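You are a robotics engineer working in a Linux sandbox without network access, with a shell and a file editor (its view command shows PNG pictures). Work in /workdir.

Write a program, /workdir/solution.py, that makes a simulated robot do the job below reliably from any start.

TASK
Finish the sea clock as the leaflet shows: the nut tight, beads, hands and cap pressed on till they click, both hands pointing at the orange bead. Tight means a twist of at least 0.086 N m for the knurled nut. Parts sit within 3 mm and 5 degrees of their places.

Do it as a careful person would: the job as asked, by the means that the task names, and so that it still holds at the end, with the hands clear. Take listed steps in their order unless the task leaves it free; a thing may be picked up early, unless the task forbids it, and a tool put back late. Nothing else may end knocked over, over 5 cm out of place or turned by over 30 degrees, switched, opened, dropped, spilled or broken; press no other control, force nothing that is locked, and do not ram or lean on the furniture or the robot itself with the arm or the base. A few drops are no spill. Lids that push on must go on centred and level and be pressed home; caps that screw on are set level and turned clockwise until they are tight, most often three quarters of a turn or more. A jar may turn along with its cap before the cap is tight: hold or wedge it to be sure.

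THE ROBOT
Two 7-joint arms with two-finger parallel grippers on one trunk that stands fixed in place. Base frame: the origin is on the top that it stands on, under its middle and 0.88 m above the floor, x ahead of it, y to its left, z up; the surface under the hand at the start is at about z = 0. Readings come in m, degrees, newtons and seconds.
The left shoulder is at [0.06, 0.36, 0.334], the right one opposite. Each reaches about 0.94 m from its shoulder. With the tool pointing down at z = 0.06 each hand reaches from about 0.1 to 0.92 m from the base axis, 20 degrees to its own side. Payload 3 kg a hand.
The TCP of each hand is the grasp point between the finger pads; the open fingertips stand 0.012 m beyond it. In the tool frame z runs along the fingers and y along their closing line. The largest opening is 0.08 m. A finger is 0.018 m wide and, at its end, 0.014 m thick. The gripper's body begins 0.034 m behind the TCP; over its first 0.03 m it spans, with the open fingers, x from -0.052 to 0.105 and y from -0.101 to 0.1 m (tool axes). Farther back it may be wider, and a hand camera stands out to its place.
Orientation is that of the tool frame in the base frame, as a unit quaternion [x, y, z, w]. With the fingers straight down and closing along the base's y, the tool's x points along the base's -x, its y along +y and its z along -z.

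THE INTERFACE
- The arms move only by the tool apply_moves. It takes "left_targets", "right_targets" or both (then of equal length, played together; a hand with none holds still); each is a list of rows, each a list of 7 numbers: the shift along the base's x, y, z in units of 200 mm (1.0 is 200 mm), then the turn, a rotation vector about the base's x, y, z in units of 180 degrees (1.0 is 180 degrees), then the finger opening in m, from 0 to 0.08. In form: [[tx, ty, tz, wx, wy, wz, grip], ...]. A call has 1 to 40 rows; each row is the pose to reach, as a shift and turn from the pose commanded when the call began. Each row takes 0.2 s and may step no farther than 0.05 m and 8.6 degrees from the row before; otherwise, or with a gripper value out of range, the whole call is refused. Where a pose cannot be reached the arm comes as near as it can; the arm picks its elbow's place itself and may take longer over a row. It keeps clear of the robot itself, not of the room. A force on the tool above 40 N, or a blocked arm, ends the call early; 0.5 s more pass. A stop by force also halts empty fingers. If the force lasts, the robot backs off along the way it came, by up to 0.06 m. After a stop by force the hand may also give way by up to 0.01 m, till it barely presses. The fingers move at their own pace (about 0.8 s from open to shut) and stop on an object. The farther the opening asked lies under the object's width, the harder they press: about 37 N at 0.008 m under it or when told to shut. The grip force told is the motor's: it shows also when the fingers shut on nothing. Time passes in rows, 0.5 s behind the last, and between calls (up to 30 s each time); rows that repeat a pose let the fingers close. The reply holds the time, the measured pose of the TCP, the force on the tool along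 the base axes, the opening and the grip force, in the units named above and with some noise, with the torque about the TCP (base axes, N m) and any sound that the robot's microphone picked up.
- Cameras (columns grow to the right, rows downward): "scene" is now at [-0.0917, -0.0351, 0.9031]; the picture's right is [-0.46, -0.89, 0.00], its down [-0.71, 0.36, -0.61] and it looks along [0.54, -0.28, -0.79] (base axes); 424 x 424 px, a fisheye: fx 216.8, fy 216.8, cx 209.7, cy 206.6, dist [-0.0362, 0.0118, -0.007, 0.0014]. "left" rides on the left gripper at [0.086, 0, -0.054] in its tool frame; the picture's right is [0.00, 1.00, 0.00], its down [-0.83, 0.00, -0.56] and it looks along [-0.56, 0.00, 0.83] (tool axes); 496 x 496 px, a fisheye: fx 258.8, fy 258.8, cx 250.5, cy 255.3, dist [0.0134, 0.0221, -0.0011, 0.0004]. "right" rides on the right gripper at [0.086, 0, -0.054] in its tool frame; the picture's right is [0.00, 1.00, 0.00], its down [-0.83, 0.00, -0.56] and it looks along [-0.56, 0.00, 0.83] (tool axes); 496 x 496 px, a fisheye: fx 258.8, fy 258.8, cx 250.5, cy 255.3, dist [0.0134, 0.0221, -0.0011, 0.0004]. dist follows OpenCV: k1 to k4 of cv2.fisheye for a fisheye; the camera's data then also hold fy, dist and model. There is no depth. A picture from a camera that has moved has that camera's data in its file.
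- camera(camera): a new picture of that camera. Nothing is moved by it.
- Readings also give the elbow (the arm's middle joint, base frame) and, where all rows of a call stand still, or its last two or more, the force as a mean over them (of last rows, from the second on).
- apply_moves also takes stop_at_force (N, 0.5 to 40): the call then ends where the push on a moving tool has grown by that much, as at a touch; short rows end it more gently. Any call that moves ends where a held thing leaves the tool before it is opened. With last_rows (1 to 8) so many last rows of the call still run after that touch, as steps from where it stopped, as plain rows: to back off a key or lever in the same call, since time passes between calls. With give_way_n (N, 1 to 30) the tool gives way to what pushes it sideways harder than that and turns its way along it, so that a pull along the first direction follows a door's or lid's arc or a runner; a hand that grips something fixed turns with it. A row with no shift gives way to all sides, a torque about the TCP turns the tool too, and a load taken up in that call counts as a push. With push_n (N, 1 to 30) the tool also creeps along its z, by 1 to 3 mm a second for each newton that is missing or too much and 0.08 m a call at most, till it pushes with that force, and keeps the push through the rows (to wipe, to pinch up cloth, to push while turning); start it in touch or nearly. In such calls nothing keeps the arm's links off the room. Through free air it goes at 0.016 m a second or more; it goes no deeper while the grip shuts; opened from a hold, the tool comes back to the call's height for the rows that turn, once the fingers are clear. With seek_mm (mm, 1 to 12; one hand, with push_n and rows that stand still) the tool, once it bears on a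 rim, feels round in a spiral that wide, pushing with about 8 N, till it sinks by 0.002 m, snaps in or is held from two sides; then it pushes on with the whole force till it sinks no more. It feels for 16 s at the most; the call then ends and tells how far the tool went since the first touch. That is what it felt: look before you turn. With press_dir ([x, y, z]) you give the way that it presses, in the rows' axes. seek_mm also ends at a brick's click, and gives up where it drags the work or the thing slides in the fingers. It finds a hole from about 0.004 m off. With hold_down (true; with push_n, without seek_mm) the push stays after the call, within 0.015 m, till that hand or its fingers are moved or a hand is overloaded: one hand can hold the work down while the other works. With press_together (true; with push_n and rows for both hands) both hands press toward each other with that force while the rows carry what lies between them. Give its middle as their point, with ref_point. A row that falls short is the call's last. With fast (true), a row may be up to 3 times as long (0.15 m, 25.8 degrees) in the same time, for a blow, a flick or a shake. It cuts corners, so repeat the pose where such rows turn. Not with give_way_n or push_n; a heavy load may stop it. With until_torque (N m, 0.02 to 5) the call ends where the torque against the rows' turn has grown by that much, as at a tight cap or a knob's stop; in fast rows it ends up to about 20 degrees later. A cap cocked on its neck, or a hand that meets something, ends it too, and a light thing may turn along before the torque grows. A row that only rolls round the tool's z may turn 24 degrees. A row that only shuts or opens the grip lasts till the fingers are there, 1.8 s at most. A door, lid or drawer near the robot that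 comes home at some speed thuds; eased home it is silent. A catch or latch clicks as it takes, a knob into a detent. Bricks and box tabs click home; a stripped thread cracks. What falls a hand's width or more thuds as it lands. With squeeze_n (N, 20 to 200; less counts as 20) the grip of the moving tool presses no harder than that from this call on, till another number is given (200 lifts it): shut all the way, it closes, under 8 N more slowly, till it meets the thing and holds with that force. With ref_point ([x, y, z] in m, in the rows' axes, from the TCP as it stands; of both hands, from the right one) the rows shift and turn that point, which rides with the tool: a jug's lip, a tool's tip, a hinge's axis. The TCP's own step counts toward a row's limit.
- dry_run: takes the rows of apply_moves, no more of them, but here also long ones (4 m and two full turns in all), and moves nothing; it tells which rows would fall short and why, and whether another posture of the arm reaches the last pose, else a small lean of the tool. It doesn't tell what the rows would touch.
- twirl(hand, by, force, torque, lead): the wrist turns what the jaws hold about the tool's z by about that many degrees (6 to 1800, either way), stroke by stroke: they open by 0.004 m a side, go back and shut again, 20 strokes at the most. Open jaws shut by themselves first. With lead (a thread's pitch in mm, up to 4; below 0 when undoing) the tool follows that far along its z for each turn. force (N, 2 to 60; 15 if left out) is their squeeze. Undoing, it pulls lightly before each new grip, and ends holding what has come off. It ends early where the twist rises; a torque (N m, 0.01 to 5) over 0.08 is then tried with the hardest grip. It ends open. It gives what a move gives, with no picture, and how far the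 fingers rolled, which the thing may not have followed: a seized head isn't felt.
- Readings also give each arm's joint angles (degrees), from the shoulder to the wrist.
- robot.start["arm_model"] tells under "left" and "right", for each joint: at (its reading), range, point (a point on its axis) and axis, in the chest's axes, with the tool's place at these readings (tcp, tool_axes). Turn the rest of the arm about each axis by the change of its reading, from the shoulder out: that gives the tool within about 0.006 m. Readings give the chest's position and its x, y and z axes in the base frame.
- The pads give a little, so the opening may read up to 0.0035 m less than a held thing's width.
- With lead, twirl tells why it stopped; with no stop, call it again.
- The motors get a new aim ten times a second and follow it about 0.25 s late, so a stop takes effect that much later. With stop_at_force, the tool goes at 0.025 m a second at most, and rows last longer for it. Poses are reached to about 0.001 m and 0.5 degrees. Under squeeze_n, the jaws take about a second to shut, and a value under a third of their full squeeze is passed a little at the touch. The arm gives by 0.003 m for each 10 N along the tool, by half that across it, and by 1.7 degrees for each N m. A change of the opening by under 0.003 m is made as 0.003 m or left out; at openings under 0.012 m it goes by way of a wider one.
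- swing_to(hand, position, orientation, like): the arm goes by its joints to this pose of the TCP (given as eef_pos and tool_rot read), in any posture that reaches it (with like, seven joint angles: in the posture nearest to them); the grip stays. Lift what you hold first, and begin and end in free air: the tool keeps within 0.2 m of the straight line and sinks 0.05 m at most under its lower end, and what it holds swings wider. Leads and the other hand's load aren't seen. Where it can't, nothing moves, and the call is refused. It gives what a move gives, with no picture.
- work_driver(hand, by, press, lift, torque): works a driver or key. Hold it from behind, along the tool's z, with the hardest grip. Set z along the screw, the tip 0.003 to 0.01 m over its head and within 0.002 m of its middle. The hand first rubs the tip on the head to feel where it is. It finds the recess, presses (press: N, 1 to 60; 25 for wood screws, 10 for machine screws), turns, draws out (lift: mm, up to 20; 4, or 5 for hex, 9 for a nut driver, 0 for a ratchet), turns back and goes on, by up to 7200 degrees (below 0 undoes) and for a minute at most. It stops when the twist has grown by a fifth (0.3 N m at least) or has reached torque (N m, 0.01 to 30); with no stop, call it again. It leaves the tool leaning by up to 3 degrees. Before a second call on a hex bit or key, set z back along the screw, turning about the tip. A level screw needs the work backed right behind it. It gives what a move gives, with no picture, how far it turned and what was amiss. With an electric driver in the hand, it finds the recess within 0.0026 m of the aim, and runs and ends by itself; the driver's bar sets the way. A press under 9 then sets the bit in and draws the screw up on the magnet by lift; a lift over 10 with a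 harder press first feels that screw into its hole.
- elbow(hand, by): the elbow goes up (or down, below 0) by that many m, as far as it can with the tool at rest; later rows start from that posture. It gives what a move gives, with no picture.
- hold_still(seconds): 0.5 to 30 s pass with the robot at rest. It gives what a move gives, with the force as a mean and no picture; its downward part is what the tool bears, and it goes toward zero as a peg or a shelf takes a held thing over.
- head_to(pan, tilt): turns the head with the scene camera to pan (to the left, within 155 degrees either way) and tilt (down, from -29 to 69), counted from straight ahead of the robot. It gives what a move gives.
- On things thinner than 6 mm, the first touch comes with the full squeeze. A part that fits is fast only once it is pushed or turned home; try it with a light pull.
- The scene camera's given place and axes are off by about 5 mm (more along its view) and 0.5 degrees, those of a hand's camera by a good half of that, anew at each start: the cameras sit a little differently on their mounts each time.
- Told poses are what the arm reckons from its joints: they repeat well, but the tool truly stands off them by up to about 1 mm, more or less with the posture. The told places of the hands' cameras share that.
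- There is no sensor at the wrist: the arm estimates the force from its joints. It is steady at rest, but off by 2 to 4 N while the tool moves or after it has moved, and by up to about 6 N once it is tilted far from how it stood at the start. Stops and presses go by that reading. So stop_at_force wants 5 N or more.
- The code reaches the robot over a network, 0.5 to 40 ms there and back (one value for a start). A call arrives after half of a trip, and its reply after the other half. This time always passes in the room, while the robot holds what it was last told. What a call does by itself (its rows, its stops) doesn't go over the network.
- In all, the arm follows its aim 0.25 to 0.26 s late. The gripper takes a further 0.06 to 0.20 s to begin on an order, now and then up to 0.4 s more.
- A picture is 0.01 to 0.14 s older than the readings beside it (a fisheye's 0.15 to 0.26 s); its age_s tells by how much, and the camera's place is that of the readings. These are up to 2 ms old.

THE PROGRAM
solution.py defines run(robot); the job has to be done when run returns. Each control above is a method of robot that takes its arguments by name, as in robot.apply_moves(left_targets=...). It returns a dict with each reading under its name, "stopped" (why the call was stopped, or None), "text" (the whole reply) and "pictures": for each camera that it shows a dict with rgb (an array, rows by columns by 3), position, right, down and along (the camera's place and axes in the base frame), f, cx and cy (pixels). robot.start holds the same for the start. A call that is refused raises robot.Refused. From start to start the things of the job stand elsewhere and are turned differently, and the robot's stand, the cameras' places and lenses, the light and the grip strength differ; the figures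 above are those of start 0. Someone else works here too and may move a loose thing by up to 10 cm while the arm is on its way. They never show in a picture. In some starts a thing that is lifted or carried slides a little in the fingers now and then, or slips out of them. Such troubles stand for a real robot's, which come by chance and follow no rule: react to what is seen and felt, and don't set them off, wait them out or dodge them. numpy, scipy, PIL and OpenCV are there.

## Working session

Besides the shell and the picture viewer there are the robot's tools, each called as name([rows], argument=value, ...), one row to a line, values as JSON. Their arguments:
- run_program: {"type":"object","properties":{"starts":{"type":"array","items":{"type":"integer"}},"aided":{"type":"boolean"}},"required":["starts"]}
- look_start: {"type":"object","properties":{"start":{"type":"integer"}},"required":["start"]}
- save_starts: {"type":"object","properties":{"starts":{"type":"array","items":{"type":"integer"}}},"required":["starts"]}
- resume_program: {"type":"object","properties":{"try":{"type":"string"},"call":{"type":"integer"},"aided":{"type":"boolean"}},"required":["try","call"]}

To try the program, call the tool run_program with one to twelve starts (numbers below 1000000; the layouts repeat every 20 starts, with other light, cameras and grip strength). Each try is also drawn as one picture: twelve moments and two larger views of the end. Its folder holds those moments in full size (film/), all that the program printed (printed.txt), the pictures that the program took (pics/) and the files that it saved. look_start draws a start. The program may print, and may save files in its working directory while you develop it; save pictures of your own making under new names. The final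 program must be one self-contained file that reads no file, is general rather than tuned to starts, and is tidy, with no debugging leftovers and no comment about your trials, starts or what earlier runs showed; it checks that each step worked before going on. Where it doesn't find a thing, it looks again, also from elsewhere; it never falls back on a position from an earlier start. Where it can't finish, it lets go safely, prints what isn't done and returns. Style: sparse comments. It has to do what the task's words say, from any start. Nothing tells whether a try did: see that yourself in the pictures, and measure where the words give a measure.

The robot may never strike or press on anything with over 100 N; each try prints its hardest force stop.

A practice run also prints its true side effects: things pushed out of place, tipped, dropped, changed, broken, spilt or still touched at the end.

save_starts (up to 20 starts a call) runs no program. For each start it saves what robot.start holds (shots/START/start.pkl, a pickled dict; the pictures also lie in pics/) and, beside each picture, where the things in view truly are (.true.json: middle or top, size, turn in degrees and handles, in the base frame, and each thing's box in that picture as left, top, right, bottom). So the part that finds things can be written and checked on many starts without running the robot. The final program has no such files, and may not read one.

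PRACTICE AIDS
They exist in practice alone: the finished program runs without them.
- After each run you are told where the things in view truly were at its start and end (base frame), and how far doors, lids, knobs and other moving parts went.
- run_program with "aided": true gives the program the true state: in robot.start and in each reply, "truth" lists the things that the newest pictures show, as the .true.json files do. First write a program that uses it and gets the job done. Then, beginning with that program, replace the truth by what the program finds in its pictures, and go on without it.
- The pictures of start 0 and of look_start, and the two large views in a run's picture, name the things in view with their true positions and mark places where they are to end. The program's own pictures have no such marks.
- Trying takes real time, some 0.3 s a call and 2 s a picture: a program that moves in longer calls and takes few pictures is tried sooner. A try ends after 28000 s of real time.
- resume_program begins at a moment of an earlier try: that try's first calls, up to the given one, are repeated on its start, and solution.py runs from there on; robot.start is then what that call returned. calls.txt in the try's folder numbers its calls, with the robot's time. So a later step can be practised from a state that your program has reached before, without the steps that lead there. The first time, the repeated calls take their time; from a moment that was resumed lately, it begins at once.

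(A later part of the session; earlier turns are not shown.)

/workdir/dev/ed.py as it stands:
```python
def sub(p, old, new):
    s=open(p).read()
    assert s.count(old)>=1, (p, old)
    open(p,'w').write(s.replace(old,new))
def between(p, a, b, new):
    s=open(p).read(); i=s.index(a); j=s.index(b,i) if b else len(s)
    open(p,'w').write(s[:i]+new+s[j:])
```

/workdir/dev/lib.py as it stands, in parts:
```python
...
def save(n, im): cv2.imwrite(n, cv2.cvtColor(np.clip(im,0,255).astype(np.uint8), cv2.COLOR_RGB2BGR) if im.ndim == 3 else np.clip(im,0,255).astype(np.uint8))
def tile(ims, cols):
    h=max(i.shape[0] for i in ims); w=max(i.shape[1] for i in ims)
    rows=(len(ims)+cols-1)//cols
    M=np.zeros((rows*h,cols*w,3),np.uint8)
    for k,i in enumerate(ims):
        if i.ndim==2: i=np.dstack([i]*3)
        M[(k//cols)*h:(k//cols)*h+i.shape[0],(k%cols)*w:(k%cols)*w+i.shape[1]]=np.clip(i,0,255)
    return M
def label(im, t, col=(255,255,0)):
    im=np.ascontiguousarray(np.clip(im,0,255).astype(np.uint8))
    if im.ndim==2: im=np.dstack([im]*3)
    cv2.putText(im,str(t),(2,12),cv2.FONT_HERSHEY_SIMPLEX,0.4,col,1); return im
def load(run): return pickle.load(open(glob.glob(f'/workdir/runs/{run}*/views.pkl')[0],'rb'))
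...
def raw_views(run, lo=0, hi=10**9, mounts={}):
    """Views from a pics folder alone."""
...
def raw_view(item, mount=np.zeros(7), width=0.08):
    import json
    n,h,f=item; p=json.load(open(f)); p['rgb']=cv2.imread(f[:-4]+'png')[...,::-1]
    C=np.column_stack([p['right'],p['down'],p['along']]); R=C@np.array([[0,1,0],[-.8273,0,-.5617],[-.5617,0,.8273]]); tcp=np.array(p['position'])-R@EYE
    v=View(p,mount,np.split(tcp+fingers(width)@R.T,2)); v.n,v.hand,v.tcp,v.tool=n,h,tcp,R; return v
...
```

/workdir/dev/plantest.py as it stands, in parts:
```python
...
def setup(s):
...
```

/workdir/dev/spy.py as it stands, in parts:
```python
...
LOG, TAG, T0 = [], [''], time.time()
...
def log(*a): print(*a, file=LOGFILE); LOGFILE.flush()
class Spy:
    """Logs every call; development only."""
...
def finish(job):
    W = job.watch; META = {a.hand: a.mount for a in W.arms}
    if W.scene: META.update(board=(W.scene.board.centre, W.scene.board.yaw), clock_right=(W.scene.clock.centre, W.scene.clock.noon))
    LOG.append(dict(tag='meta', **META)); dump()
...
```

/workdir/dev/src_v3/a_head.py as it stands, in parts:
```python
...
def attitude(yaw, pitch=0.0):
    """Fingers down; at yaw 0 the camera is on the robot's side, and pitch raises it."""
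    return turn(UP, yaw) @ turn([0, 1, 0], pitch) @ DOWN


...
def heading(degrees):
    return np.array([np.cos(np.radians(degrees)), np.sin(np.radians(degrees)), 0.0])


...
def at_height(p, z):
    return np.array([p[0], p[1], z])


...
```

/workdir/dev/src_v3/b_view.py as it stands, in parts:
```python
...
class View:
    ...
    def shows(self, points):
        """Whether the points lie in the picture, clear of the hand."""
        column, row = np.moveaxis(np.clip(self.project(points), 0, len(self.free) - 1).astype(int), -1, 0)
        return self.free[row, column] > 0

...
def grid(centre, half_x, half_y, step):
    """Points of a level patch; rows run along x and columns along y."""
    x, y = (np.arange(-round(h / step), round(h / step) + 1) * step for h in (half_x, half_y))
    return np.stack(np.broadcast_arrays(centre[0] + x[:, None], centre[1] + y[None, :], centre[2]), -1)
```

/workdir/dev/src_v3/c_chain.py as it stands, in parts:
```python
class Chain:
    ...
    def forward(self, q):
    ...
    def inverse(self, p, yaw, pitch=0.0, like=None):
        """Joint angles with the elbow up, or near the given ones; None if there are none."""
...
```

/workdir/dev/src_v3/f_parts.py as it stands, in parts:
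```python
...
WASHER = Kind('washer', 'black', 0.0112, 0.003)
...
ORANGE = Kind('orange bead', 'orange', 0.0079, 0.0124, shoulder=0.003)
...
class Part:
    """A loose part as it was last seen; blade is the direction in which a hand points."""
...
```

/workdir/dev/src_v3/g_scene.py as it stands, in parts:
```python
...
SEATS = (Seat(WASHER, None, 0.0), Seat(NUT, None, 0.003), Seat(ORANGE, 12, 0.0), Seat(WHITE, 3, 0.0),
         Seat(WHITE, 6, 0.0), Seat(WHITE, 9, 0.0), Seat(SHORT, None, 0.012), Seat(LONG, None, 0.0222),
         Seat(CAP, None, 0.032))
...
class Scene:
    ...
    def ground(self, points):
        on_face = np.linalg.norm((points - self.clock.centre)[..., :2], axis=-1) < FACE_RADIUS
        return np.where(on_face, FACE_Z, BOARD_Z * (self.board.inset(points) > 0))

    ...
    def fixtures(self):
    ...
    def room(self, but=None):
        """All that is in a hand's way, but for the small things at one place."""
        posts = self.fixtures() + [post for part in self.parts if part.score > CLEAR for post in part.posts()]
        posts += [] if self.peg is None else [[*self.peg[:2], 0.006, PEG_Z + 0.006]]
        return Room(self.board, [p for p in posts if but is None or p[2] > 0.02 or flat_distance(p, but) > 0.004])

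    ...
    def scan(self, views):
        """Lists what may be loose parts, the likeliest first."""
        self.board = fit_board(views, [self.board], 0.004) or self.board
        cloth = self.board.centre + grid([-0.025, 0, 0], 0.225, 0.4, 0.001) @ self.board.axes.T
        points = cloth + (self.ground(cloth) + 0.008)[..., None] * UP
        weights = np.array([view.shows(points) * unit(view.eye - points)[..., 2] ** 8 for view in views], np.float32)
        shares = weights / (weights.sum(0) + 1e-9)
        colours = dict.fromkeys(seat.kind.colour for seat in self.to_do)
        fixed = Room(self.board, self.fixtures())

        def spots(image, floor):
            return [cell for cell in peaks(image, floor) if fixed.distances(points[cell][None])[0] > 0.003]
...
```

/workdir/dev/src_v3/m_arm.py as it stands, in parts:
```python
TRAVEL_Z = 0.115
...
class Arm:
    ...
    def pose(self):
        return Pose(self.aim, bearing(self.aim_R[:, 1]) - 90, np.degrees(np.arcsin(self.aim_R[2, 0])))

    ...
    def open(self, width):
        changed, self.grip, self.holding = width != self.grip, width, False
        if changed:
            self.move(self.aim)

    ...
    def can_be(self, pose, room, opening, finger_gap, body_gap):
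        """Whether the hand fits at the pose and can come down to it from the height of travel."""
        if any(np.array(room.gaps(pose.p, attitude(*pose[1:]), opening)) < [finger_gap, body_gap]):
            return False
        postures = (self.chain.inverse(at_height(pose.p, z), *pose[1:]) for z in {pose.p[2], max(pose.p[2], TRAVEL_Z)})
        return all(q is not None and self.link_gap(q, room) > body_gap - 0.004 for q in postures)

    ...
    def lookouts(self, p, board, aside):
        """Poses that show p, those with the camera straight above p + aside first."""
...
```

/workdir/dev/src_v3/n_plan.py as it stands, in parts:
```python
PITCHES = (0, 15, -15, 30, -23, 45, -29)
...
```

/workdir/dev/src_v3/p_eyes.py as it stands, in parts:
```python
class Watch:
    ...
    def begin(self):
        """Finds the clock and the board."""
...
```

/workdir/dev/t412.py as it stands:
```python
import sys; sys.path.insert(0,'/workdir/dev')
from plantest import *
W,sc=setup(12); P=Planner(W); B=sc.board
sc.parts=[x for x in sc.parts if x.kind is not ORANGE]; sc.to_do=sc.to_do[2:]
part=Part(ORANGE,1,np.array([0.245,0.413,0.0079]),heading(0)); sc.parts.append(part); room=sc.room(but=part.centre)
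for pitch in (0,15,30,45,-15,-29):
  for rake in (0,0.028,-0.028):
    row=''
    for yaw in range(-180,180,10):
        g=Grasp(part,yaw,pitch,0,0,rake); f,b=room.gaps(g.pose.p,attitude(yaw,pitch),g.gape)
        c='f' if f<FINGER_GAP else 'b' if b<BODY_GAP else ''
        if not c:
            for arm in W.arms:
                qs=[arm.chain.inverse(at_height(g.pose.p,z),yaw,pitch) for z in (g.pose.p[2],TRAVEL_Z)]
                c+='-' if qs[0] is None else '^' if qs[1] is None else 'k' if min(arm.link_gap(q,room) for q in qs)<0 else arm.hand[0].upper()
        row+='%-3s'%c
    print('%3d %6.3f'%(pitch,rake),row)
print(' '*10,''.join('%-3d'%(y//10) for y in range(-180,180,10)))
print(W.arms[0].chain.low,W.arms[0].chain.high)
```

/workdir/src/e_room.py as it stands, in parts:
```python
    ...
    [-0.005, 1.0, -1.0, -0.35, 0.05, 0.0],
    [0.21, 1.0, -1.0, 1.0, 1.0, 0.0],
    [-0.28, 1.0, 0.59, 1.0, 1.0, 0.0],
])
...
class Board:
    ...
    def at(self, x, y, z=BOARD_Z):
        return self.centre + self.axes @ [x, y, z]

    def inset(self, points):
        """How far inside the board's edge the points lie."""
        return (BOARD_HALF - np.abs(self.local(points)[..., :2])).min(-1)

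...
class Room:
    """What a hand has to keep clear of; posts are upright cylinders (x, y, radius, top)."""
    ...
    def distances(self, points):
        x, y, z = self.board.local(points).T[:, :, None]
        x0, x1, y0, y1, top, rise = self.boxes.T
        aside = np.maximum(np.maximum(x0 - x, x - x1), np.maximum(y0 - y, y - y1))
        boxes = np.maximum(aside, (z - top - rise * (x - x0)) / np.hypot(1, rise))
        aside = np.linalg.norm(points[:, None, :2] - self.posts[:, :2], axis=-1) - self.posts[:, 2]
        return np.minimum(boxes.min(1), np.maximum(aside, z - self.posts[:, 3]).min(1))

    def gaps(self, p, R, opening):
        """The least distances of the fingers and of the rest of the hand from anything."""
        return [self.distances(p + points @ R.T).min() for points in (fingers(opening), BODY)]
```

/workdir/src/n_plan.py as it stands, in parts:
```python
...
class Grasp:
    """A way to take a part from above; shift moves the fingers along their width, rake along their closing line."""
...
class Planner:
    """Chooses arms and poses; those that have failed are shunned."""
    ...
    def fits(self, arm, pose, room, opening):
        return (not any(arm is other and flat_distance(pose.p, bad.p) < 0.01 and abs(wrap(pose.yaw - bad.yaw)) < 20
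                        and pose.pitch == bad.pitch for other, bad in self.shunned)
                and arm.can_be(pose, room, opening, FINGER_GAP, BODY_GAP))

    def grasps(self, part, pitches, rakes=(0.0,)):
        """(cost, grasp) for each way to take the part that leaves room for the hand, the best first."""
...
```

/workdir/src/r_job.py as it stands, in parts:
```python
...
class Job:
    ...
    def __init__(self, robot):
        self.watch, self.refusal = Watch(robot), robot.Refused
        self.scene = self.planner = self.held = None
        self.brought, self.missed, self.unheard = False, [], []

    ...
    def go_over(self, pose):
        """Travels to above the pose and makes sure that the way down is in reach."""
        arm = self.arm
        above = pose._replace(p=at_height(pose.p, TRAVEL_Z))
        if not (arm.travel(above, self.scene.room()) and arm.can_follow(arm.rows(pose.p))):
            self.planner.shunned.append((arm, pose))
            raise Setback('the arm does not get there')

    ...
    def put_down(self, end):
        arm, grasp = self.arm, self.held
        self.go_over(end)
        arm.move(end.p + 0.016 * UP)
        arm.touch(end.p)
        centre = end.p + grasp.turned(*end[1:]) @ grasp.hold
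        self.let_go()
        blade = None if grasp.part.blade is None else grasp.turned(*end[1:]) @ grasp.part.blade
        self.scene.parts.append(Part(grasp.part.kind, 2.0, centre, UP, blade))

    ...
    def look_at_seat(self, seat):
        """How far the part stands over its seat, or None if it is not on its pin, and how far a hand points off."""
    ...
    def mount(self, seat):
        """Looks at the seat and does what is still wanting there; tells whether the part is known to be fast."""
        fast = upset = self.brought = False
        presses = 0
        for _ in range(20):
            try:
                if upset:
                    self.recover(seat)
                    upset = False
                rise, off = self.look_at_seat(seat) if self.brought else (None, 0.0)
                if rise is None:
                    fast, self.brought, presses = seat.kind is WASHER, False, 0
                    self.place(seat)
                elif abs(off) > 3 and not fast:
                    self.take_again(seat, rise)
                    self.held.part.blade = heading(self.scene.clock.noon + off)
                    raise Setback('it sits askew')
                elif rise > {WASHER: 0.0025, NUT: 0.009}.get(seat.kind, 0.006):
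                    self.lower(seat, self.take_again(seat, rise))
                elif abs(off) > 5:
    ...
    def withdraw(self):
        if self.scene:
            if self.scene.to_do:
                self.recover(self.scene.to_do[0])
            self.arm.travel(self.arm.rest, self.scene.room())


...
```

```bash
cd /workdir && cat >> dev/t412.py <<'E'
arm=W.arms[0]
for yaw,rake in ((180,0),(190,0),(55,0),(45,-0.028),(200,0.028)):
    g=Grasp(part,yaw,0,0,0,rake)
    for z in (g.pose.p[2],TRAVEL_Z):
        q=arm.chain.inverse(at_height(g.pose.p,z),yaw,0); _,_,points,axes=arm.chain.forward(q)
        elbow, wrist = (points[k] + np.outer([-0.06, 0, 0.06], axes[k]) for k in (3, 5))
        pts=np.vstack([elbow, wrist, (elbow + wrist)[1] / 2])
        print(yaw,rake,z.round(3) if hasattr(z,'round') else z,q.round(),np.round(room.distances(pts)-0.055,3),wrist.round(3).tolist(),room.gaps(g.pose.p,attitude(yaw,0),g.gape))
E
sed -i 's/^for pitch in (0,15,30,45,-15,-29):/for pitch in ():/' dev/t412.py; export OMP_NUM_THREADS=1; python dev/t412.py; ls runs/062_start412/pics | wc -l; sed -n 60,100p dev/lib.py
```

```text
           -18-17-16-15-14-13-12-11-10-9 -8 -7 -6 -5 -4 -3 -2 -1 0  1  2  3  4  5  6  7  8  9  10 11 12 13 14 15 16 17 
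[-164.  -99. -164.    6. -164.  -33. -209.] [164.  99. 164. 174. 164. 179. 119.]
180 0 0.014 [  77.   78.    0.   38.    0.   64. -103.] [ 0.097  0.037 -0.022  0.071  0.011 -0.039  0.092] [[0.283, 0.313, 0.221], [0.225, 0.327, 0.221], [0.166, 0.341, 0.221]] [np.float64(0.002), np.float64(0.00599999999999995)]
180 0 0.115 [  77.   65.    0.   48.    0.   67. -103.] [ 0.098  0.038 -0.022  0.081  0.021 -0.039  0.104] [[0.283, 0.313, 0.322], [0.225, 0.327, 0.322], [0.166, 0.341, 0.322]] [np.float64(0.002), np.float64(0.00599999999999995)]
190 0 0.014 [  77.   78.    0.   38.    0.   64. -113.] [ 0.097  0.037 -0.022  0.071  0.011 -0.039  0.092] [[0.283, 0.313, 0.221], [0.225, 0.327, 0.221], [0.166, 0.341, 0.221]] [np.float64(0.002), np.float64(0.005443496022812799)]
190 0 0.115 [  77.   65.    0.   48.    0.   67. -113.] [ 0.098  0.038 -0.022  0.081  0.021 -0.039  0.104] [[0.283, 0.313, 0.322], [0.225, 0.327, 0.322], [0.166, 0.341, 0.322]] [np.float64(0.002), np.float64(0.005443496022812799)]
55 0 0.014 [77. 78.  0. 38.  0. 64. 22.] [ 0.097  0.037 -0.022  0.071  0.011 -0.039  0.092] [[0.283, 0.313, 0.221], [0.225, 0.327, 0.221], [0.166, 0.341, 0.221]] [np.float64(0.002), np.float64(0.010797667772076636)]
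55 0 0.115 [77. 65.  0. 48.  0. 67. 22.] [ 0.098  0.038 -0.022  0.081  0.021 -0.039  0.104] [[0.283, 0.313, 0.322], [0.225, 0.327, 0.322], [0.166, 0.341, 0.322]] [np.float64(0.002), np.float64(0.010797667772076636)]
45 -0.028 0.014 [75. 71.  0. 52.  0. 57. 30.] [ 0.107  0.047 -0.013  0.066  0.03  -0.02   0.107] [[0.298, 0.294, 0.221], [0.24, 0.31, 0.221], [0.183, 0.325, 0.221]] [np.float64(0.002), np.float64(0.011544155877284246)]
45 -0.028 0.115 [75. 59.  0. 58.  0. 63. 30.] [ 0.107  0.048 -0.012  0.092  0.04  -0.02   0.121] [[0.298, 0.294, 0.322], [0.24, 0.31, 0.322], [0.183, 0.325, 0.322]] [np.float64(0.002), np.float64(0.011544155877284246)]
200 0.028 0.014 [  75.   68.    0.   57.    0.   55. -125.] [ 0.103  0.044 -0.016  0.072  0.024 -0.026  0.107] [[0.29, 0.288, 0.221], [0.232, 0.303, 0.221], [0.174, 0.318, 0.221]] [np.float64(0.002), np.float64(0.012277828591044593)]
200 0.028 0.115 [  75.   57.    0.   62.    0.   61. -125.] [ 0.105  0.045 -0.014  0.092  0.034 -0.026  0.116] [[0.29, 0.288, 0.322], [0.232, 0.303, 0.322], [0.174, 0.318, 0.322]] [np.float64(0.002), np.float64(0.012277828591044593)]
676
    F=sorted((f for f in glob.glob(d+'/pics/*.png') if not os.path.basename(f).startswith('000_')),key=lambda f:int(os.path.basename(f).split('_')[0]))
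    class Lazy(list):
        def __getitem__(s,k):
            if isinstance(k,slice): return [s[i] for i in range(*k.indices(len(s)))]
            n,h,width=cams[k]; f=F[k]; p=json.load(open(f[:-3]+'json')); p['rgb']=cv2.imread(f)[...,::-1]
            C=np.column_stack([p['right'],p['down'],p['along']]); R=C@np.array([[0,1,0],[-.8273,0,-.5617],[-.5617,0,.8273]]); tcp=np.array(p['position'])-R@EYE
            v=View(p,mounts.get(h,np.zeros(7)),np.split(tcp+fingers(width)@R.T,2)); v.n,v.k,v.hand,v.tcp=n,k,h,tcp; return v
    return Lazy(cams)

class View(View):
    def ray(self, pixels):
        m = (np.asarray(pixels, float) - self.centre) / self.f
        d = np.linalg.norm(m, axis=-1) + 1e-12
        t = d.copy()
        for _ in range(12):
            t += d - self.bend(t)
        return np.concatenate([m * (np.sin(t) / d)[..., None], np.cos(t)[..., None]], -1) @ self.R.T

    def on_plane(self, pixels, z):
        d = self.ray(pixels)
        return self.eye + d * ((z - self.eye[2]) / d[..., 2])[..., None]


def raw_views(run, lo=0, hi=10**9, mounts={}):
    """Views from a pics folder alone."""
    import json
    d=glob.glob(f'/workdir/runs/{run}')[0]; out=[]
    for f in sorted(glob.glob(d+'/pics/*.json'),key=lambda f:int(os.path.basename(f).split('_')[0])):
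        n,h=os.path.basename(f)[:-5].split('_'); n=int(n)
        if h=='scene' or 'true' in h or not lo<=n<=hi: continue
        out.append((n,h,f))
    return out
def raw_view(item, mount=np.zeros(7), width=0.08):
    import json
    n,h,f=item; p=json.load(open(f)); p['rgb']=cv2.imread(f[:-4]+'png')[...,::-1]
    C=np.column_stack([p['right'],p['down'],p['along']]); R=C@np.array([[0,1,0],[-.8273,0,-.5617],[-.5617,0,.8273]]); tcp=np.array(p['position'])-R@EYE
    v=View(p,mount,np.split(tcp+fingers(width)@R.T,2)); v.n,v.hand,v.tcp,v.tool=n,h,tcp,R; return v
def ortho(v,centre,hx,hy,step=0.0005):
    return v.sample(grid(np.array(centre,float),hx,hy,step))[::-1,::-1]
```

```bash
cd /workdir && python - <<'E'
import sys; sys.path.insert(0,'dev')
from ed import *
p='src/r_job.py'
sub(p,"self.brought, self.missed, self.unheard = False, [], []","self.missed, self.unheard = [], []")
sub(p,"        self.go_over(end)\n        self.brought = True\n","        self.go_over(end)\n")
sub(p,"""        fast = upset = self.brought = False
        presses = 0
        for _ in range(20):""","""        fast, upset, presses = False, False, 0
        for attempt in range(20):""")
sub(p,"self.look_at_seat(seat) if self.brought else (None, 0.0)","self.look_at_seat(seat) if attempt else (None, 0.0)")
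sub(p,"fast, self.brought, presses = seat.kind is WASHER, False, 0","fast, presses = seat.kind is WASHER, 0")
p='src/g_scene.py'
sub(p,"grid([-0.025, 0, 0], 0.225, 0.4, 0.001)","grid([-0.025, 0, 0], 0.225, 0.42, 0.001)")
E
cat > dev/exC.py <<'E'
_run, _Job, JOBS = run, Job, []
_to_board, _to_seat = Planner.to_board, Planner.to_seat
def on_cloth(s, part): return s.scene.board.inset(part.centre) < 0
Planner.to_board = lambda s, part, seat, rakes=(0.0,): _to_board(s, part, seat, (0.028, -0.028) if on_cloth(s, part) else rakes)
Planner.to_seat = lambda s, part, seat: None if on_cloth(s, part) else _to_seat(s, part, seat)
def run(robot):
    job = _Job(Spy(robot))
    try:
        job.scene = job.watch.begin(); job.planner = Planner(job.watch)
        seat = SEATS[2]
        log('=========', seat); print(job.mount(seat))
        job.withdraw()
    finally:
        finish(job); log('END', time.process_time(), time.time() - T0)
E
./build.sh exC
```

```text
(no output)
```

run_program(starts=[1,12,4], aided=true)

```text
start 1: the program ran to its end; ended at 242 s after 155 calls; force stops 0; side effects: none; picture: runs/063_start1/film.png
truly, at the start (base frame, m): clock face middle [0.271, -0.011, 0.041], turned 28.0 degrees; washer middle [0.353, 0.125, 0.019], turned -90.0 degrees; knurled nut middle [0.297, 0.125, 0.014], turned -90.0 degrees; short hand middle [0.177, -0.164, 0.014], turned 103.0 degrees; long hand middle [0.33, -0.234, 0.014], turned -78.0 degrees; spindle cap middle [0.267, -0.292, 0.015], turned 45.0 degrees; orange hour bead middle [0.297, 0.306, 0.006], turned 15.0 degrees; white hour bead middle [0.372, 0.192, 0.015], turned 66.0 degrees; white hour bead middle [0.21, 0.228, 0.015], turned 102.0 degrees; white hour bead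 middle [0.204, 0.181, 0.015], turned -165.0 degrees; resin stirrer head middle [0.396, 0.45, 0.299], slid to 0.0 (shut 0.0, open 0.11); resin stirrer plug middle [0.673, 0.35, 0.24], turned -90.0 degrees; sea clock leaflet middle [0.515, -0.077, 0.133], turned -88.0 degrees; resin stirrer paddle middle [0.348, 0.45, 0.184], turned to 0.0 degrees (shut 0.0, open 360.0); paint shaker plug middle [0.673, 0.15, 0.24], turned -90.0 degrees; paint shaker rubber cup middle [0.453, 0.23, 0.082], slid to -0.0 (shut 0.0, open 0.004)
truly, at the end (base frame, m): clock face middle [0.27, -0.01, 0.041], turned 28.0 degrees; washer middle [0.353, 0.125, 0.019], turned -90.0 degrees; knurled nut middle [0.297, 0.125, 0.014], turned -90.0 degrees; short hand middle [0.177, -0.164, 0.014], turned 103.0 degrees; long hand middle [0.33, -0.234, 0.014], turned -78.0 degrees; orange hour bead middle [0.239, 0.048, 0.041], turned 58.0 degrees; white hour bead middle [0.372, 0.192, 0.015], turned 66.0 degrees; white hour bead middle [0.21, 0.228, 0.015], turned 103.0 degrees; white hour bead middle [0.204, 0.181, 0.015], turned -165.0 degrees; ink bottle middle [0.565, -0.397, 0.578], turned -108.0 degrees; ink bottle middle [0.568, -0.35, 0.578], turned -110.0 degrees; ink bottle middle [0.569, -0.303, 0.578], turned -58.0 degrees; ink bottle middle [0.567, -0.445, 0.578], turned -112.0 degrees; ink bottle middle [0.567, -0.252, 0.578], turned -100.0 degrees; resin stirrer head middle [0.396, 0.45, 0.299], slid to 0.0 (shut 0.0, open 0.11); resin stirrer paddle middle [0.348, 0.45, 0.184], turned to 0.0 degrees (shut 0.0, open 360.0)
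truly, parts that move: resin stirrer head slides from 0 (shut) to 110 (open) mm: 0 at the start, 0 to 0 on the way, 0 at the end; resin stirrer paddle turns from 0 (shut) to 360 (open) degrees: 0 at the start, 0 to 0 on the way, 0 at the end; paint shaker rubber cup slides from 0 (shut) to 4 (open) mm: -0 at the start, -0 to -0 on the way, -0 at the end; resin bench first stack first drawer slides from 0 (shut) to 380 (open) mm: 0 at the start, 0 to 0 on the way, 0 at the end; resin stirrer power switch turns from 0 (shut) to 40 (open) degrees: -0 at the start, -0 to -0 on the way, -0 at the end; ultraviolet lamp tray slides from 0 (shut) to 130 (open) mm: 0 at the start, 0 to 0 on the way, 0 at the end; ultraviolet lamp start button slides from 0 (shut) to 3 (open) mm: -0 at the start, -0 to -0 on the way, -0 at the end
True

start 12: the program crashed; ended at 1524 s after 532 calls; force stops 0; side effects: none; picture: runs/063_start12/film.png
truly, at the start (base frame, m): clock face middle [0.289, 0.04, 0.041], turned -90.0 degrees; washer middle [0.353, 0.175, 0.019], turned -90.0 degrees; knurled nut middle [0.303, 0.211, 0.014], turned 101.0 degrees; short hand middle [0.297, -0.123, 0.014], turned -66.0 degrees; long hand middle [0.321, -0.198, 0.014], turned -102.0 degrees; spindle cap middle [0.261, -0.247, 0.015], turned -171.0 degrees; orange hour bead middle [0.317, 0.365, 0.007], turned -2.0 degrees; white hour bead middle [0.328, 0.268, 0.015], turned -178.0 degrees; white hour bead middle [0.236, 0.319, 0.015], turned 125.0 degrees; white hour bead middle [0.256, 0.263, 0.015], turned -126.0 degrees; resin stirrer head middle [0.396, 0.5, 0.299], slid to 0.0 (shut 0.0, open 0.11); resin stirrer plug middle [0.673, 0.4, 0.24], turned -90.0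 degrees; sea clock leaflet middle [0.511, -0.031, 0.133], turned -91.0 degrees; paint shaker plug middle [0.673, 0.2, 0.24], turned -90.0 degrees; ink bottle middle [0.567, -0.202, 0.578], turned -100.0 degrees; resin stirrer middle [0.383, 0.5, 0.185], turned -90.0 degrees
truly, at the end (base frame, m): clock face middle [0.289, 0.04, 0.041], turned -90.0 degrees; washer middle [0.353, 0.175, 0.019], turned -90.0 degrees; knurled nut middle [0.303, 0.211, 0.014], turned 101.0 degrees; short hand middle [0.297, -0.123, 0.014], turned -66.0 degrees; orange hour bead middle [0.232, 0.38, 0.008], turned 78.0 degrees; white hour bead middle [0.328, 0.268, 0.015], turned -178.0 degrees; white hour bead middle [0.236, 0.319, 0.015], turned 125.0 degrees; white hour bead middle [0.256, 0.263, 0.015], turned -126.0 degrees; resin stirrer power switch middle [0.399, 0.448, 0.035], turned to -0.0 degrees (shut 0.0, open 40.0); paint shaker rubber cup middle [0.453, 0.28, 0.082], slid to -0.0 (shut 0.0, open 0.004); resin stirrer paddle middle [0.348, 0.5, 0.184], turned to 0.0 degrees (shut 0.0, open 360.0); paint shaker middle [0.453, 0.28, 0.035], turned -90.0 degrees; resin stirrer middle [0.383, 0.5, 0.185], turned -90.0 degrees; solvent pad middle [0.218, 0.51, 0.012], turned -90.0 degrees; resin stirrer head middle [0.396, 0.5, 0.299], slid to 0.0 (shut 0.0, open 0.11); resin stirrer cord middle [0.622, 0.416, 0.061]
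truly, parts that move: resin stirrer head slides from 0 (shut) to 110 (open) mm: 0 at the start, 0 to 0 on the way, 0 at the end; paint shaker rubber cup slides from 0 (shut) to 4 (open) mm: -0 at the start, -0 to -0 on the way, -0 at the end; resin stirrer power switch turns from 0 (shut) to 40 (open) degrees: -0 at the start, -0 to -0 on the way, -0 at the end; ultraviolet lamp tray slides from 0 (shut) to 130 (open) mm: 0 at the start, 0 to 0 on the way, 0 at the end; ultraviolet lamp start button slides from 0 (shut) to 3 (open) mm: -0 at the start, -0 to -0 on the way, -0 at the end; resin stirrer paddle turns from 0 (shut) to 360 (open) degrees: 0 at the start, 0 to 0 on the way, 0 at the end
orange bead at 12 o'clock: it is no longer there
orange bead at 12 o'clock: no arm can take it where it lies
orange bead at 12 o'clock: no arm can take it where it lies
orange bead at 12 o'clock: no arm can take it where it lies
orange bead at 12 o'clock: no arm can take it where it lies
orange bead at 12 o'clock: no arm can take it where it lies
orange bead at 12 o'clock: no arm can take it where it lies
orange bead at 12 o'clock: no arm can take it where it lies
orange bead at 12 o'clock: no arm can take it where it lies
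orange bead at 12 o'clock: no arm can take it where it lies
orange bead at 12 o'clock: no arm can take it where it lies
orange bead at 12 o'clock: no arm can take it where it lies
orange bead at 12 o'clock: no arm can take it where it lies
orange bead at 12 o'clock: no arm can take it where it lies
orange bead at 12 o'clock: no arm can take it where it lies
orange bead at 12 o'clock: no arm can take it where it lies
orange bead at 12 o'clock: no arm can take it where it lies
orange bead at 12 o'clock: no arm can take it where it lies
orange bead at 12 o'clock: no arm can take it where it lies
orange bead at 12 o'clock: no arm can take it where it lies
Traceback (most recent call last):
  File "solution.py", line 1670, in run
    log('=========', seat); print(job.mount(seat))
                                  ~~~~~~~~~^^^^^^
  File "solution.py", line 1576, in mount
    raise Failed('it would not go on')
<run_path>.Failed: it would not go on

start 4: the program ran to its end; ended at 139 s after 97 calls; force stops 0; side effects: none; picture: runs/063_start4/film.png
truly, at the start (base frame, m): clock face middle [0.23, -0.007, 0.041], turned -21.0 degrees; washer middle [0.353, 0.125, 0.019], turned -90.0 degrees; knurled nut middle [0.276, 0.14, 0.014], turned -19.0 degrees; short hand middle [0.178, -0.172, 0.014], turned 49.0 degrees; long hand middle [0.228, -0.22, 0.014], turned 87.0 degrees; spindle cap middle [0.177, -0.304, 0.006], turned -74.0 degrees; orange hour bead middle [0.308, 0.289, 0.006], turned 107.0 degrees; white hour bead middle [0.333, 0.18, 0.015], turned 168.0 degrees; white hour bead middle [0.195, 0.275, 0.015], turned -167.0 degrees; white hour bead middle [0.202, 0.194, 0.015], turned 98.0 degrees; resin stirrer head middle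 [0.396, 0.45, 0.299], slid to 0.0 (shut 0.0, open 0.11); resin stirrer paddle middle [0.348, 0.45, 0.184], turned to 0.0 degrees (shut 0.0, open 360.0); resin stirrer plug middle [0.673, 0.35, 0.24], turned -90.0 degrees; paint shaker plug middle [0.673, 0.15, 0.24], turned -90.0 degrees; sea clock leaflet middle [0.53, -0.081, 0.133], turned -90.0 degrees; paint shaker rubber cup middle [0.453, 0.23, 0.082], slid to -0.0 (shut 0.0, open 0.004)
truly, at the end (base frame, m): clock face middle [0.23, -0.007, 0.041], turned -21.0 degrees; washer middle [0.353, 0.125, 0.019], turned -90.0 degrees; knurled nut middle [0.276, 0.14, 0.014], turned -19.0 degrees; short hand middle [0.178, -0.172, 0.014], turned 49.0 degrees; long hand middle [0.228, -0.22, 0.014], turned 87.0 degrees; orange hour bead middle [0.253, 0.055, 0.041], turned 27.0 degrees; white hour bead middle [0.333, 0.18, 0.015], turned 168.0 degrees; white hour bead middle [0.195, 0.275, 0.015], turned -167.0 degrees; white hour bead middle [0.202, 0.194, 0.015], turned 98.0 degrees; ink bottle middle [0.565, -0.397, 0.578], turned -108.0 degrees; ink bottle middle [0.568, -0.35, 0.578], turned -110.0 degrees; ink bottle middle [0.569, -0.304, 0.578], turned -58.0 degrees; ink bottle middle [0.567, -0.445, 0.578], turned -112.0 degrees; ink bottle middle [0.567, -0.252, 0.578], turned -100.0 degrees; resin stirrer head middle [0.396, 0.45, 0.299], slid to 0.0 (shut 0.0, open 0.11); resin stirrer paddle middle [0.348, 0.45, 0.184], turned to 0.0 degrees (shut 0.0, open 360.0)
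truly, parts that move: resin stirrer head slides from 0 (shut) to 110 (open) mm: 0 at the start, 0 to 0 on the way, 0 at the end; resin stirrer paddle turns from 0 (shut) to 360 (open) degrees: 0 at the start, 0 to 0 on the way, 0 at the end; paint shaker rubber cup slides from 0 (shut) to 4 (open) mm: -0 at the start, -0 to -0 on the way, -0 at the end; resin bench first stack first drawer slides from 0 (shut) to 380 (open) mm: 0 at the start, 0 to 0 on the way, 0 at the end; ultraviolet lamp tray slides from 0 (shut) to 130 (open) mm: 0 at the start, 0 to 0 on the way, 0 at the end; ultraviolet lamp start button slides from 0 (shut) to 3 (open) mm: -0 at the start, -0 to -0 on the way, -0 at the end; resin stirrer power switch turns from 0 (shut) to 40 (open) degrees: -0 at the start, -0 to -0 on the way, -0 at the end
True
```

```bash
cd /workdir && for s in 1 12 4; do echo "== $s"; grep -n 'SETBACK\|PICK\|=====\|SEAT\|NEAR\|INSPECT\|SCAN\|orange' runs/063_start$s/log.txt | cut -c1-220 | head -14; done; grep -l 'orange hour bead' /dev/null; ls runs | grep 'start\(12\|32\|52\|72\|112\|132\|212\|232\|252\|412\)$'
```

```text
== 1
21:========= orange bead at 12 o'clock
49:SCAN 
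51:      orange bead 1.03 [296.1, 307.6, 6.2] T180 az -180 
74:INSPECT orange bead [296. 308.   6.] 1.03 -> orange bead 1.00 [296.1, 307.0, 6.2] T180 az -180
97:PICK left orange bead 1.00 [296.1, 307.0, 6.2] T180 az -180 [319.6 318.   16.9] (115.0, -29) END [256.8 173.3  24.8] (-135, 45)
102:NEAR 0.60 [-2.1 -2.1 -0. ] [0. 1. 0.]
126:INSPECT orange bead [264. 181.  22.] 2.00 -> orange bead 0.84 [265.7, 175.7, 16.9] T90 az 45
127:PICK right orange bead 0.84 [265.7, 175.7, 16.9] T90 az 45 [265.7 175.7  25.6] (-135.0, -23) END [ 270.2 -165.1   24.8] (-45, 45)
132:NEAR 0.65 [-0.6  0.4  0. ] [0.1 1.  0. ]
152:INSPECT orange bead [ 265. -159.   22.] 2.00 -> orange bead 0.90 [271.1, -160.1, 15.2] T0
153:PICK left orange bead 0.90 [271.1, -160.1, 15.2] T0 [ 271.1 -160.1   24.5] (10.0, 0) END [239.6  47.5  50.8] (150, 0)
158:NEAR 0.85 [-0.9  0.6  0. ] [0.5 1.  0. ]
177:SEAT orange bead at 12 o'clock 0.82 0.2
== 12
21:========= orange bead at 12 o'clock
49:SCAN 
54:      orange bead 0.89 [317.3, 364.5, 7.9] T90 az -90 
74:INSPECT orange bead [317. 364.   8.] 0.89 -> orange bead 0.77 [317.5, 364.5, 7.9] T90 az -90
75:PICK right orange bead 0.77 [317.5, 364.5, 7.9] T90 az -90 [291.5 364.5  15.9] (-270.0, -15) END [229.9 194.6  24.8] (45, 45)
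80:NEAR 0.05 [-4.  4.  0.] [0. 0. 0.]
81:SETBACK orange bead at 12 o'clock it is no longer there
86:SEAT orange bead at 12 o'clock 0.05 2.0
90:SEAT orange bead at 12 o'clock 0.05 2.0
94:SEAT orange bead at 12 o'clock 0.05 2.0
121:SCAN 
126:      orange bead 0.96 [232.4, 379.4, 8.6] T108 az 135 
145:INSPECT orange bead [232. 379.   9.] 0.96 -> orange bead 0.76 [232.6, 379.8, 6.2] T0
146:SETBACK orange bead at 12 o'clock no arm can take it where it lies
== 4
21:========= orange bead at 12 o'clock
48:SCAN 
52:      orange bead 0.83 [308.0, 289.0, 6.2] T0 
72:INSPECT orange bead [308. 289.   6.] 0.83 -> orange bead 0.85 [308.2, 288.7, 6.2] T0
73:PICK right orange bead 0.85 [308.2, 288.7, 6.2] T0 [280.2 291.7  15.5] (90.0, 0) END [285.3 243.4  25. ] (90, 0)
78:NEAR 0.48 [-0.8  1.  -0. ] [0. 0. 0.]
91:INSPECT orange bead [285. 240.  16.] 2.00 -> orange bead 0.80 [285.5, 241.7, 15.2] T0
92:PICK right orange bead 0.80 [285.5, 241.7, 15.2] T0 [285.5 241.7  24.5] (120.0, 0) END [252.8  55.4  50.8] (45, 0)
97:NEAR 0.80 [-0.8  0.2  0. ] [0.5 1.  0. ]
115:SEAT orange bead at 12 o'clock 0.86 0.4
034_start12
042_start52
047_start112
061_start12
062_start412
063_start12
```

```bash
cd /workdir && n=0; for d in runs/0[3-6]*; do f=$d/printed.txt; [ -f $f ] || continue; c=$(wc -l < $d/calls.txt); [ $c -gt 400 ] || continue; n=$((n+1)); echo "$(basename $d) $c: $(grep 'no longer' $f | cut -d: -f1 | uniq | tr '\n' ';')"; done | awk '{print}' | column -c 200
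```

```text
bash: column: command not found
```

```bash
cd /workdir && for d in runs/0[3-6]*; do f=$d/printed.txt; [ -f $f ] || continue; c=$(wc -l < $d/calls.txt); [ $c -gt 400 ] || continue; echo -n "$(basename $d | sed 's/_start/:/') [$(grep 'no longer' $f | cut -d: -f1 | uniq | sed "s/ bead at//; s/ o'clock//" | tr '\n' ';')] "; done; echo
```

```text
030:7 [] 034:11 [white 3;] 034:12 [] 034:15 [] 034:3 [] 034:4 [] 034:6 [] 034:8 [] 037:17 [] 037:7 [] 039:21 [] 039:22 [white 3;] 039:24 [nut;] 039:25 [orange 12;] 039:26 [] 039:27 [white 9;] 039:33 [white 6;] 039:36 [] 039:38 [white 6;] 040:40 [short hand;cap;] 040:50 [white 6;] 042:43 [] 042:48 [white 9;] 042:51 [orange 12;] 042:52 [] 042:55 [] 042:56 [] 042:57 [] 042:59 [] 042:70 [orange 12;] 043:44 [white 6;] 043:46 [white 9;] 043:59 [long hand;] 044:6 [orange 12;] 044:79 [orange 12;] 046:60 [short hand;] 046:62 [long hand;] 046:65 [] 046:67 [short hand;] 046:69 [orange 12;] 046:71 [] 046:73 [] 046:78 [nut;] 047:101 [] 047:103 [] 047:104 [] 047:106 [] 047:108 [white 3;] 047:110 [nut;] 047:112 [] 047:115 [white 6;] 047:117 [nut;] 047:119 [white 9;] 048:108 [] 048:110 [] 048:119 [] 050:119 [] 051:119 [] 055:126 [] 055:130 [] 055:139 [] 056:124 [white 6;] 056:128 [] 056:131 [] 056:134 [cap;] 056:137 [white 3;] 056:150 [white 6;] 057:200 [white 3;short hand;] 057:205 [] 057:206 [] 057:208 [] 057:209 [white 9;] 057:210 [washer;] 057:213 [] 057:216 [] 057:219 [] 062:401 [] 062:403 [white 9;] 062:404 [] 062:407 [] 062:409 [] 062:411 [] 062:412 [orange 12;] 062:415 [cap;] 062:417 [cap;] 062:418 [] 063:12 [orange 12;] 
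```

```bash
cd /workdir && python - <<'E'
import json,glob
seen={}
for s in (0,1,2,4,8,11):
  for cam in ('scene','left','right'):
    for t in json.load(open(f'shots/{s}/pics/000_{cam}.true.json'))['things']:
        if t['name'] not in seen and not any(k in t['name'] for k in ('bead',' hand','washer','nut','spindle')): seen[t['name']]=t
for n,t in seen.items():
    print(n,{k:v for k,v in t.items() if k not in('name','box')})
E
```

```text
clock face {'centre': [0.269, 0.004, 0.041], 'size': [0.164, 0.164, 0.064], 'yaw': 94.0, 'tilt': 0, 'foot_top_z': [0.009, 0.073]}
resin stirrer head {'centre': [0.396, 0.45, 0.299], 'handles': [[0.353, 0.45, 0.357]], 'moves': 'slides', 'axis': [0.0, 0.0, -1.0], 'now': 0.0, 'shut_open': [0.0, 0.11]}
resin stirrer paddle {'centre': [0.348, 0.45, 0.184], 'moves': 'turns', 'axis': [0.0, 0.0, 1.0], 'pivot': [0.348, 0.45, 0.2], 'now': 0.0, 'shut_open': [0.0, 360.0]}
sea clock leaflet {'centre': [0.515, -0.078, 0.133], 'size': [0.42, 0.193, 0.265], 'yaw': -91.0, 'tilt': 0, 'foot_top_z': [0.0, 0.265]}
paint shaker rubber cup {'centre': [0.453, 0.23, 0.082], 'moves': 'slides', 'axis': [0.0, 0.0, -1.0], 'now': -0.0, 'shut_open': [0.0, 0.004]}
ink bottle {'centre': [0.567, -0.252, 0.578], 'size': [0.028, 0.028, 0.076], 'yaw': -100.0, 'tilt': 0, 'foot_top_z': [0.54, 0.616]}
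resin stirrer plug {'centre': [0.673, 0.35, 0.24], 'size': [0.036, 0.04, 0.043], 'yaw': -90.0, 'tilt': 90, 'foot_top_z': [0.22, 0.26]}
paint shaker plug {'centre': [0.673, 0.15, 0.24], 'size': [0.036, 0.04, 0.043], 'yaw': -90.0, 'tilt': 90, 'foot_top_z': [0.22, 0.26]}
```

```bash
cd /workdir && cat > /tmp/v.py <<'E'
import sys; sys.path.insert(0,'/workdir/dev')
from lib import *
R=raw_views('062_start412')
V=[raw_view(r) for r in R[:120]]
c=[(v.n,v.hand,np.round(v.eye*1000).tolist()) for v in V if v.eye[1]>0.28]
print(c)
sel=sorted([v for v in V if v.shows(np.array([0.5,0.39,0.0])) ],key=lambda v:np.linalg.norm(v.eye-[0.4,0.38,0.17]))[:12:2]
save('/tmp/a.png',tile([label(v.rgb,'%d %s'%(v.n,np.round(v.eye*1000))) for v in sel],3))
E
python /tmp/v.py
```

```text
[(0, 'left', [324.0, 472.0, 417.0]), (50, 'right', [249.0, 297.0, 189.0]), (139, 'right', [317.0, 364.0, 169.0]), (142, 'right', [251.0, 397.0, 168.0]), (144, 'right', [311.0, 289.0, 169.0]), (148, 'right', [391.0, 383.0, 169.0]), (163, 'right', [249.0, 298.0, 188.0]), (188, 'right', [223.0, 299.0, 215.0]), (255, 'right', [182.0, 322.0, 195.0]), (257, 'right', [206.0, 369.0, 169.0]), (259, 'right', [276.0, 369.0, 169.0]), (263, 'right', [346.0, 369.0, 169.0]), (291, 'right', [250.0, 299.0, 189.0]), (322, 'right', [184.0, 322.0, 195.0]), (324, 'right', [206.0, 369.0, 169.0]), (326, 'right', [276.0, 369.0, 169.0]), (330, 'right', [346.0, 369.0, 168.0]), (358, 'right', [223.0, 299.0, 216.0]), (389, 'right', [183.0, 322.0, 195.0]), (391, 'right', [206.0, 370.0, 168.0]), (393, 'right', [276.0, 369.0, 169.0]), (397, 'right', [347.0, 369.0, 169.0])]
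```

View /tmp/a.png

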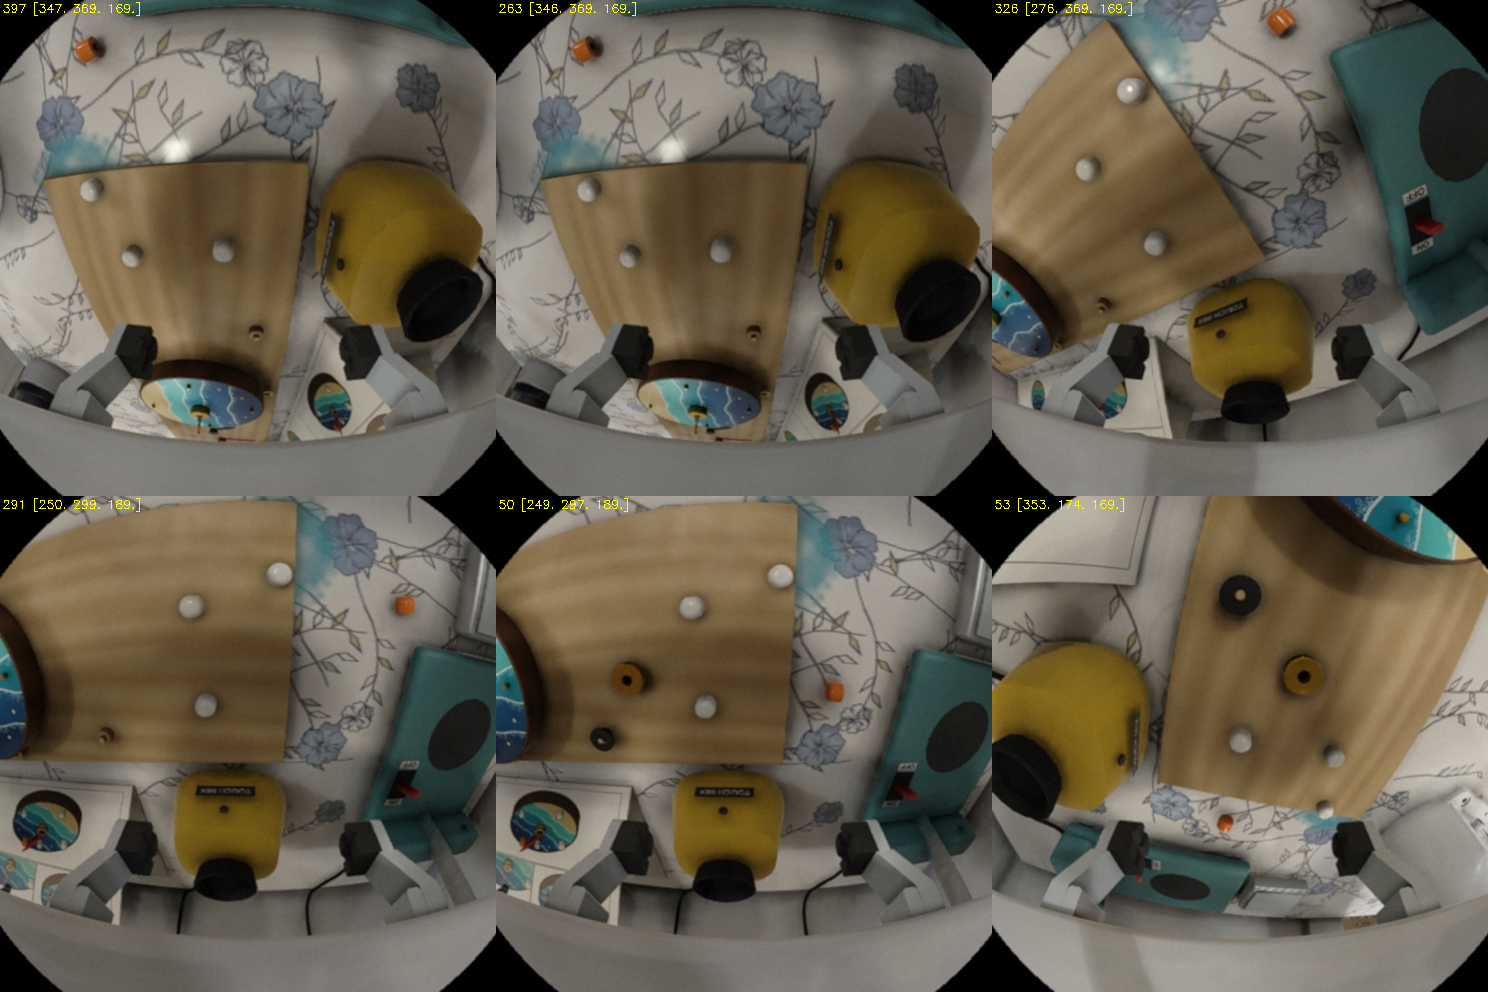

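```bash
cd /workdir && python - <<'E'
import sys; sys.path.insert(0,'dev')
from ed import *
sub('src/e_room.py',"    [0.21, 1.0, -1.0, 1.0, 1.0, 0.0],\n","    [0.21, 1.0, -1.0, 0.2, 1.0, 0.0],\n    [0.3, 1.0, -1.0, 1.0, 1.0, 0.0],\n")
E
cat > dev/map2.py <<'E'
import sys; sys.path.insert(0,'/workdir/dev')
from plantest import *
s=int(sys.argv[1]); xs=np.arange(*map(float,sys.argv[2].split(':'))); ys=np.arange(*map(float,sys.argv[3].split(':')))
W,sc=setup(s); P=Planner(W); sc.parts=[]; B=sc.board
print('      '+' '.join('%6d'%round(y*1000) for y in ys))
for x in xs:
    row='%5.3f '%x
    for y in ys:
        p=B.at(x,y,0); g=float(sc.ground(p)); room=sc.room()
        if B.inset(p)>-0.008: row+='     b '; continue
        part=Part(ORANGE,1,at_height(p,g+0.0079),heading(40))
        if Room(B,sc.fixtures()).distances(at_height(p,g+0.008)[None])[0]<=0.003: row+='     # '; continue
        look=any(arm.can_be(pose,room,0.08,0.014,0.014) for arm in W.arms for pose in arm.lookouts(part.centre,B,(0,0,0))[::3])
        ok=None
        for rakes in ((0.0,),RAKES):
            G=P.grasps(part,PITCHES,rakes)
            ok=next(((a,gr) for c,gr in G[::max(1,len(G)//200)] for a in W.arms if P.fits(a,gr.pose,room,gr.gape)),None)
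            if ok: break
        row+=('%6s'%('X' if ok is None else ok[0].hand[0]+str(ok[1].pose.pitch)+'*'*(len(rakes)>1)))+(' ' if look else '?')
    print(row,flush=True)
E
export OMP_NUM_THREADS=1 OPENBLAS_NUM_THREADS=1; (timeout 570 python dev/map2.py 0 0.18:0.08:-0.02 0.37:0.29:-0.015 > /tmp/d1.txt &  timeout 570 python dev/map2.py 12 0.18:0.08:-0.02 0.37:0.29:-0.015 > /tmp/d2.txt; wait); cat /tmp/d1.txt /tmp/d2.txt
```

```text
         370    355    340    325    310    295
0.180      X      X      X      X      X      # 
0.160      X      X      X      X      X      # 
0.140      X  r-15*      X      X      X      # 
0.120  r-15*   r-15  r-15*      X      X      X 
0.100   r-15   r-15   r-15    r0*    r0*      b 
         370    355    340    325    310    295
0.180      X      X      X      X      X      # 
0.160      X      X      X      X      X      # 
0.140      X  r-15*      X      X      X      # 
0.120  r-15*   r-15  r-15*      X      X      X 
0.100   r-15   r-15   r-15    r0*    r0*      b 
```

```bash
cd /workdir && for r in 039_start25 042_start51 042_start70 044_start6 044_start79 046_start69; do echo "== $r"; grep -h 'INSPECT orange' runs/$r/log.txt | cut -c1-140 | head -3; done; cat > /tmp/v.py <<'E'
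import sys; sys.path.insert(0,'/workdir/dev')
from lib import *
ims=[cv2.imread(f'/workdir/shots/{s}/pics/000_{c}.png')[...,::-1] for s,c in ((0,'left'),(9,'left'),(10,'left'))]
R=raw_views('062_start412'); V=[raw_view(r) for r in R[:330]]
sel=sorted([v for v in V if v.shows(np.array([0.40,0.5,0.25]))],key=lambda v:np.linalg.norm(v.eye-[0.4,0.5,0.25]))
print([(v.n,np.round(v.eye*1000).tolist()) for v in sel][:20])
save('/tmp/a.png',tile(ims+[label(v.rgb,'%d %s'%(v.n,np.round(v.eye*1000))) for v in sel[:9:3]],3))
E
python /tmp/v.py
```

```text
== 039_start25
INSPECT orange bead [347. 251.  15.] 0.81 -> orange bead 0.90 [347.6, 250.3, 15.2] T0
INSPECT orange bead [291. 249.  15.] 0.83 -> orange bead 0.95 [291.3, 249.3, 15.2] T0
== 042_start51
INSPECT orange bead [360. 293.   8.] 0.77 -> orange bead 0.72 [360.7, 291.9, 7.9] T90 az 90
== 042_start70
INSPECT orange bead [368. 559.  15.] 0.81 -> orange bead 0.83 [368.8, 560.1, 15.2] T0
INSPECT orange bead [301. 521.  15.] 0.80 -> orange bead 0.73 [302.1, 520.7, 15.2] T0
INSPECT orange bead [345. 180.  16.] 2.00 -> orange bead 0.90 [345.5, 181.5, 15.2] T0
== 044_start6
INSPECT orange bead [352. 245.  15.] 0.78 -> orange bead 0.85 [353.3, 244.5, 15.2] T0
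INSPECT orange bead [308. 171.  15.] 0.80 -> orange bead 0.94 [309.3, 170.7, 15.2] T0
INSPECT orange bead [273. 139.  17.] 0.76 -> orange bead 0.77 [272.8, 139.4, 16.9] T90 az 14
== 044_start79
INSPECT orange bead [325. 257.  15.] 0.77 -> orange bead 0.91 [325.0, 256.7, 15.2] T0
INSPECT orange bead [268. 238.  15.] 0.77 -> orange bead 0.95 [269.7, 238.3, 15.2] T0
== 046_start69
INSPECT orange bead [325. 220.  15.] 0.97 -> orange bead 0.96 [326.0, 220.1, 15.2] T0
INSPECT orange bead [281. 182.  15.] 0.93 -> orange bead 0.92 [281.4, 181.7, 15.2] T0
[(0, [324.0, 472.0, 417.0])]
```

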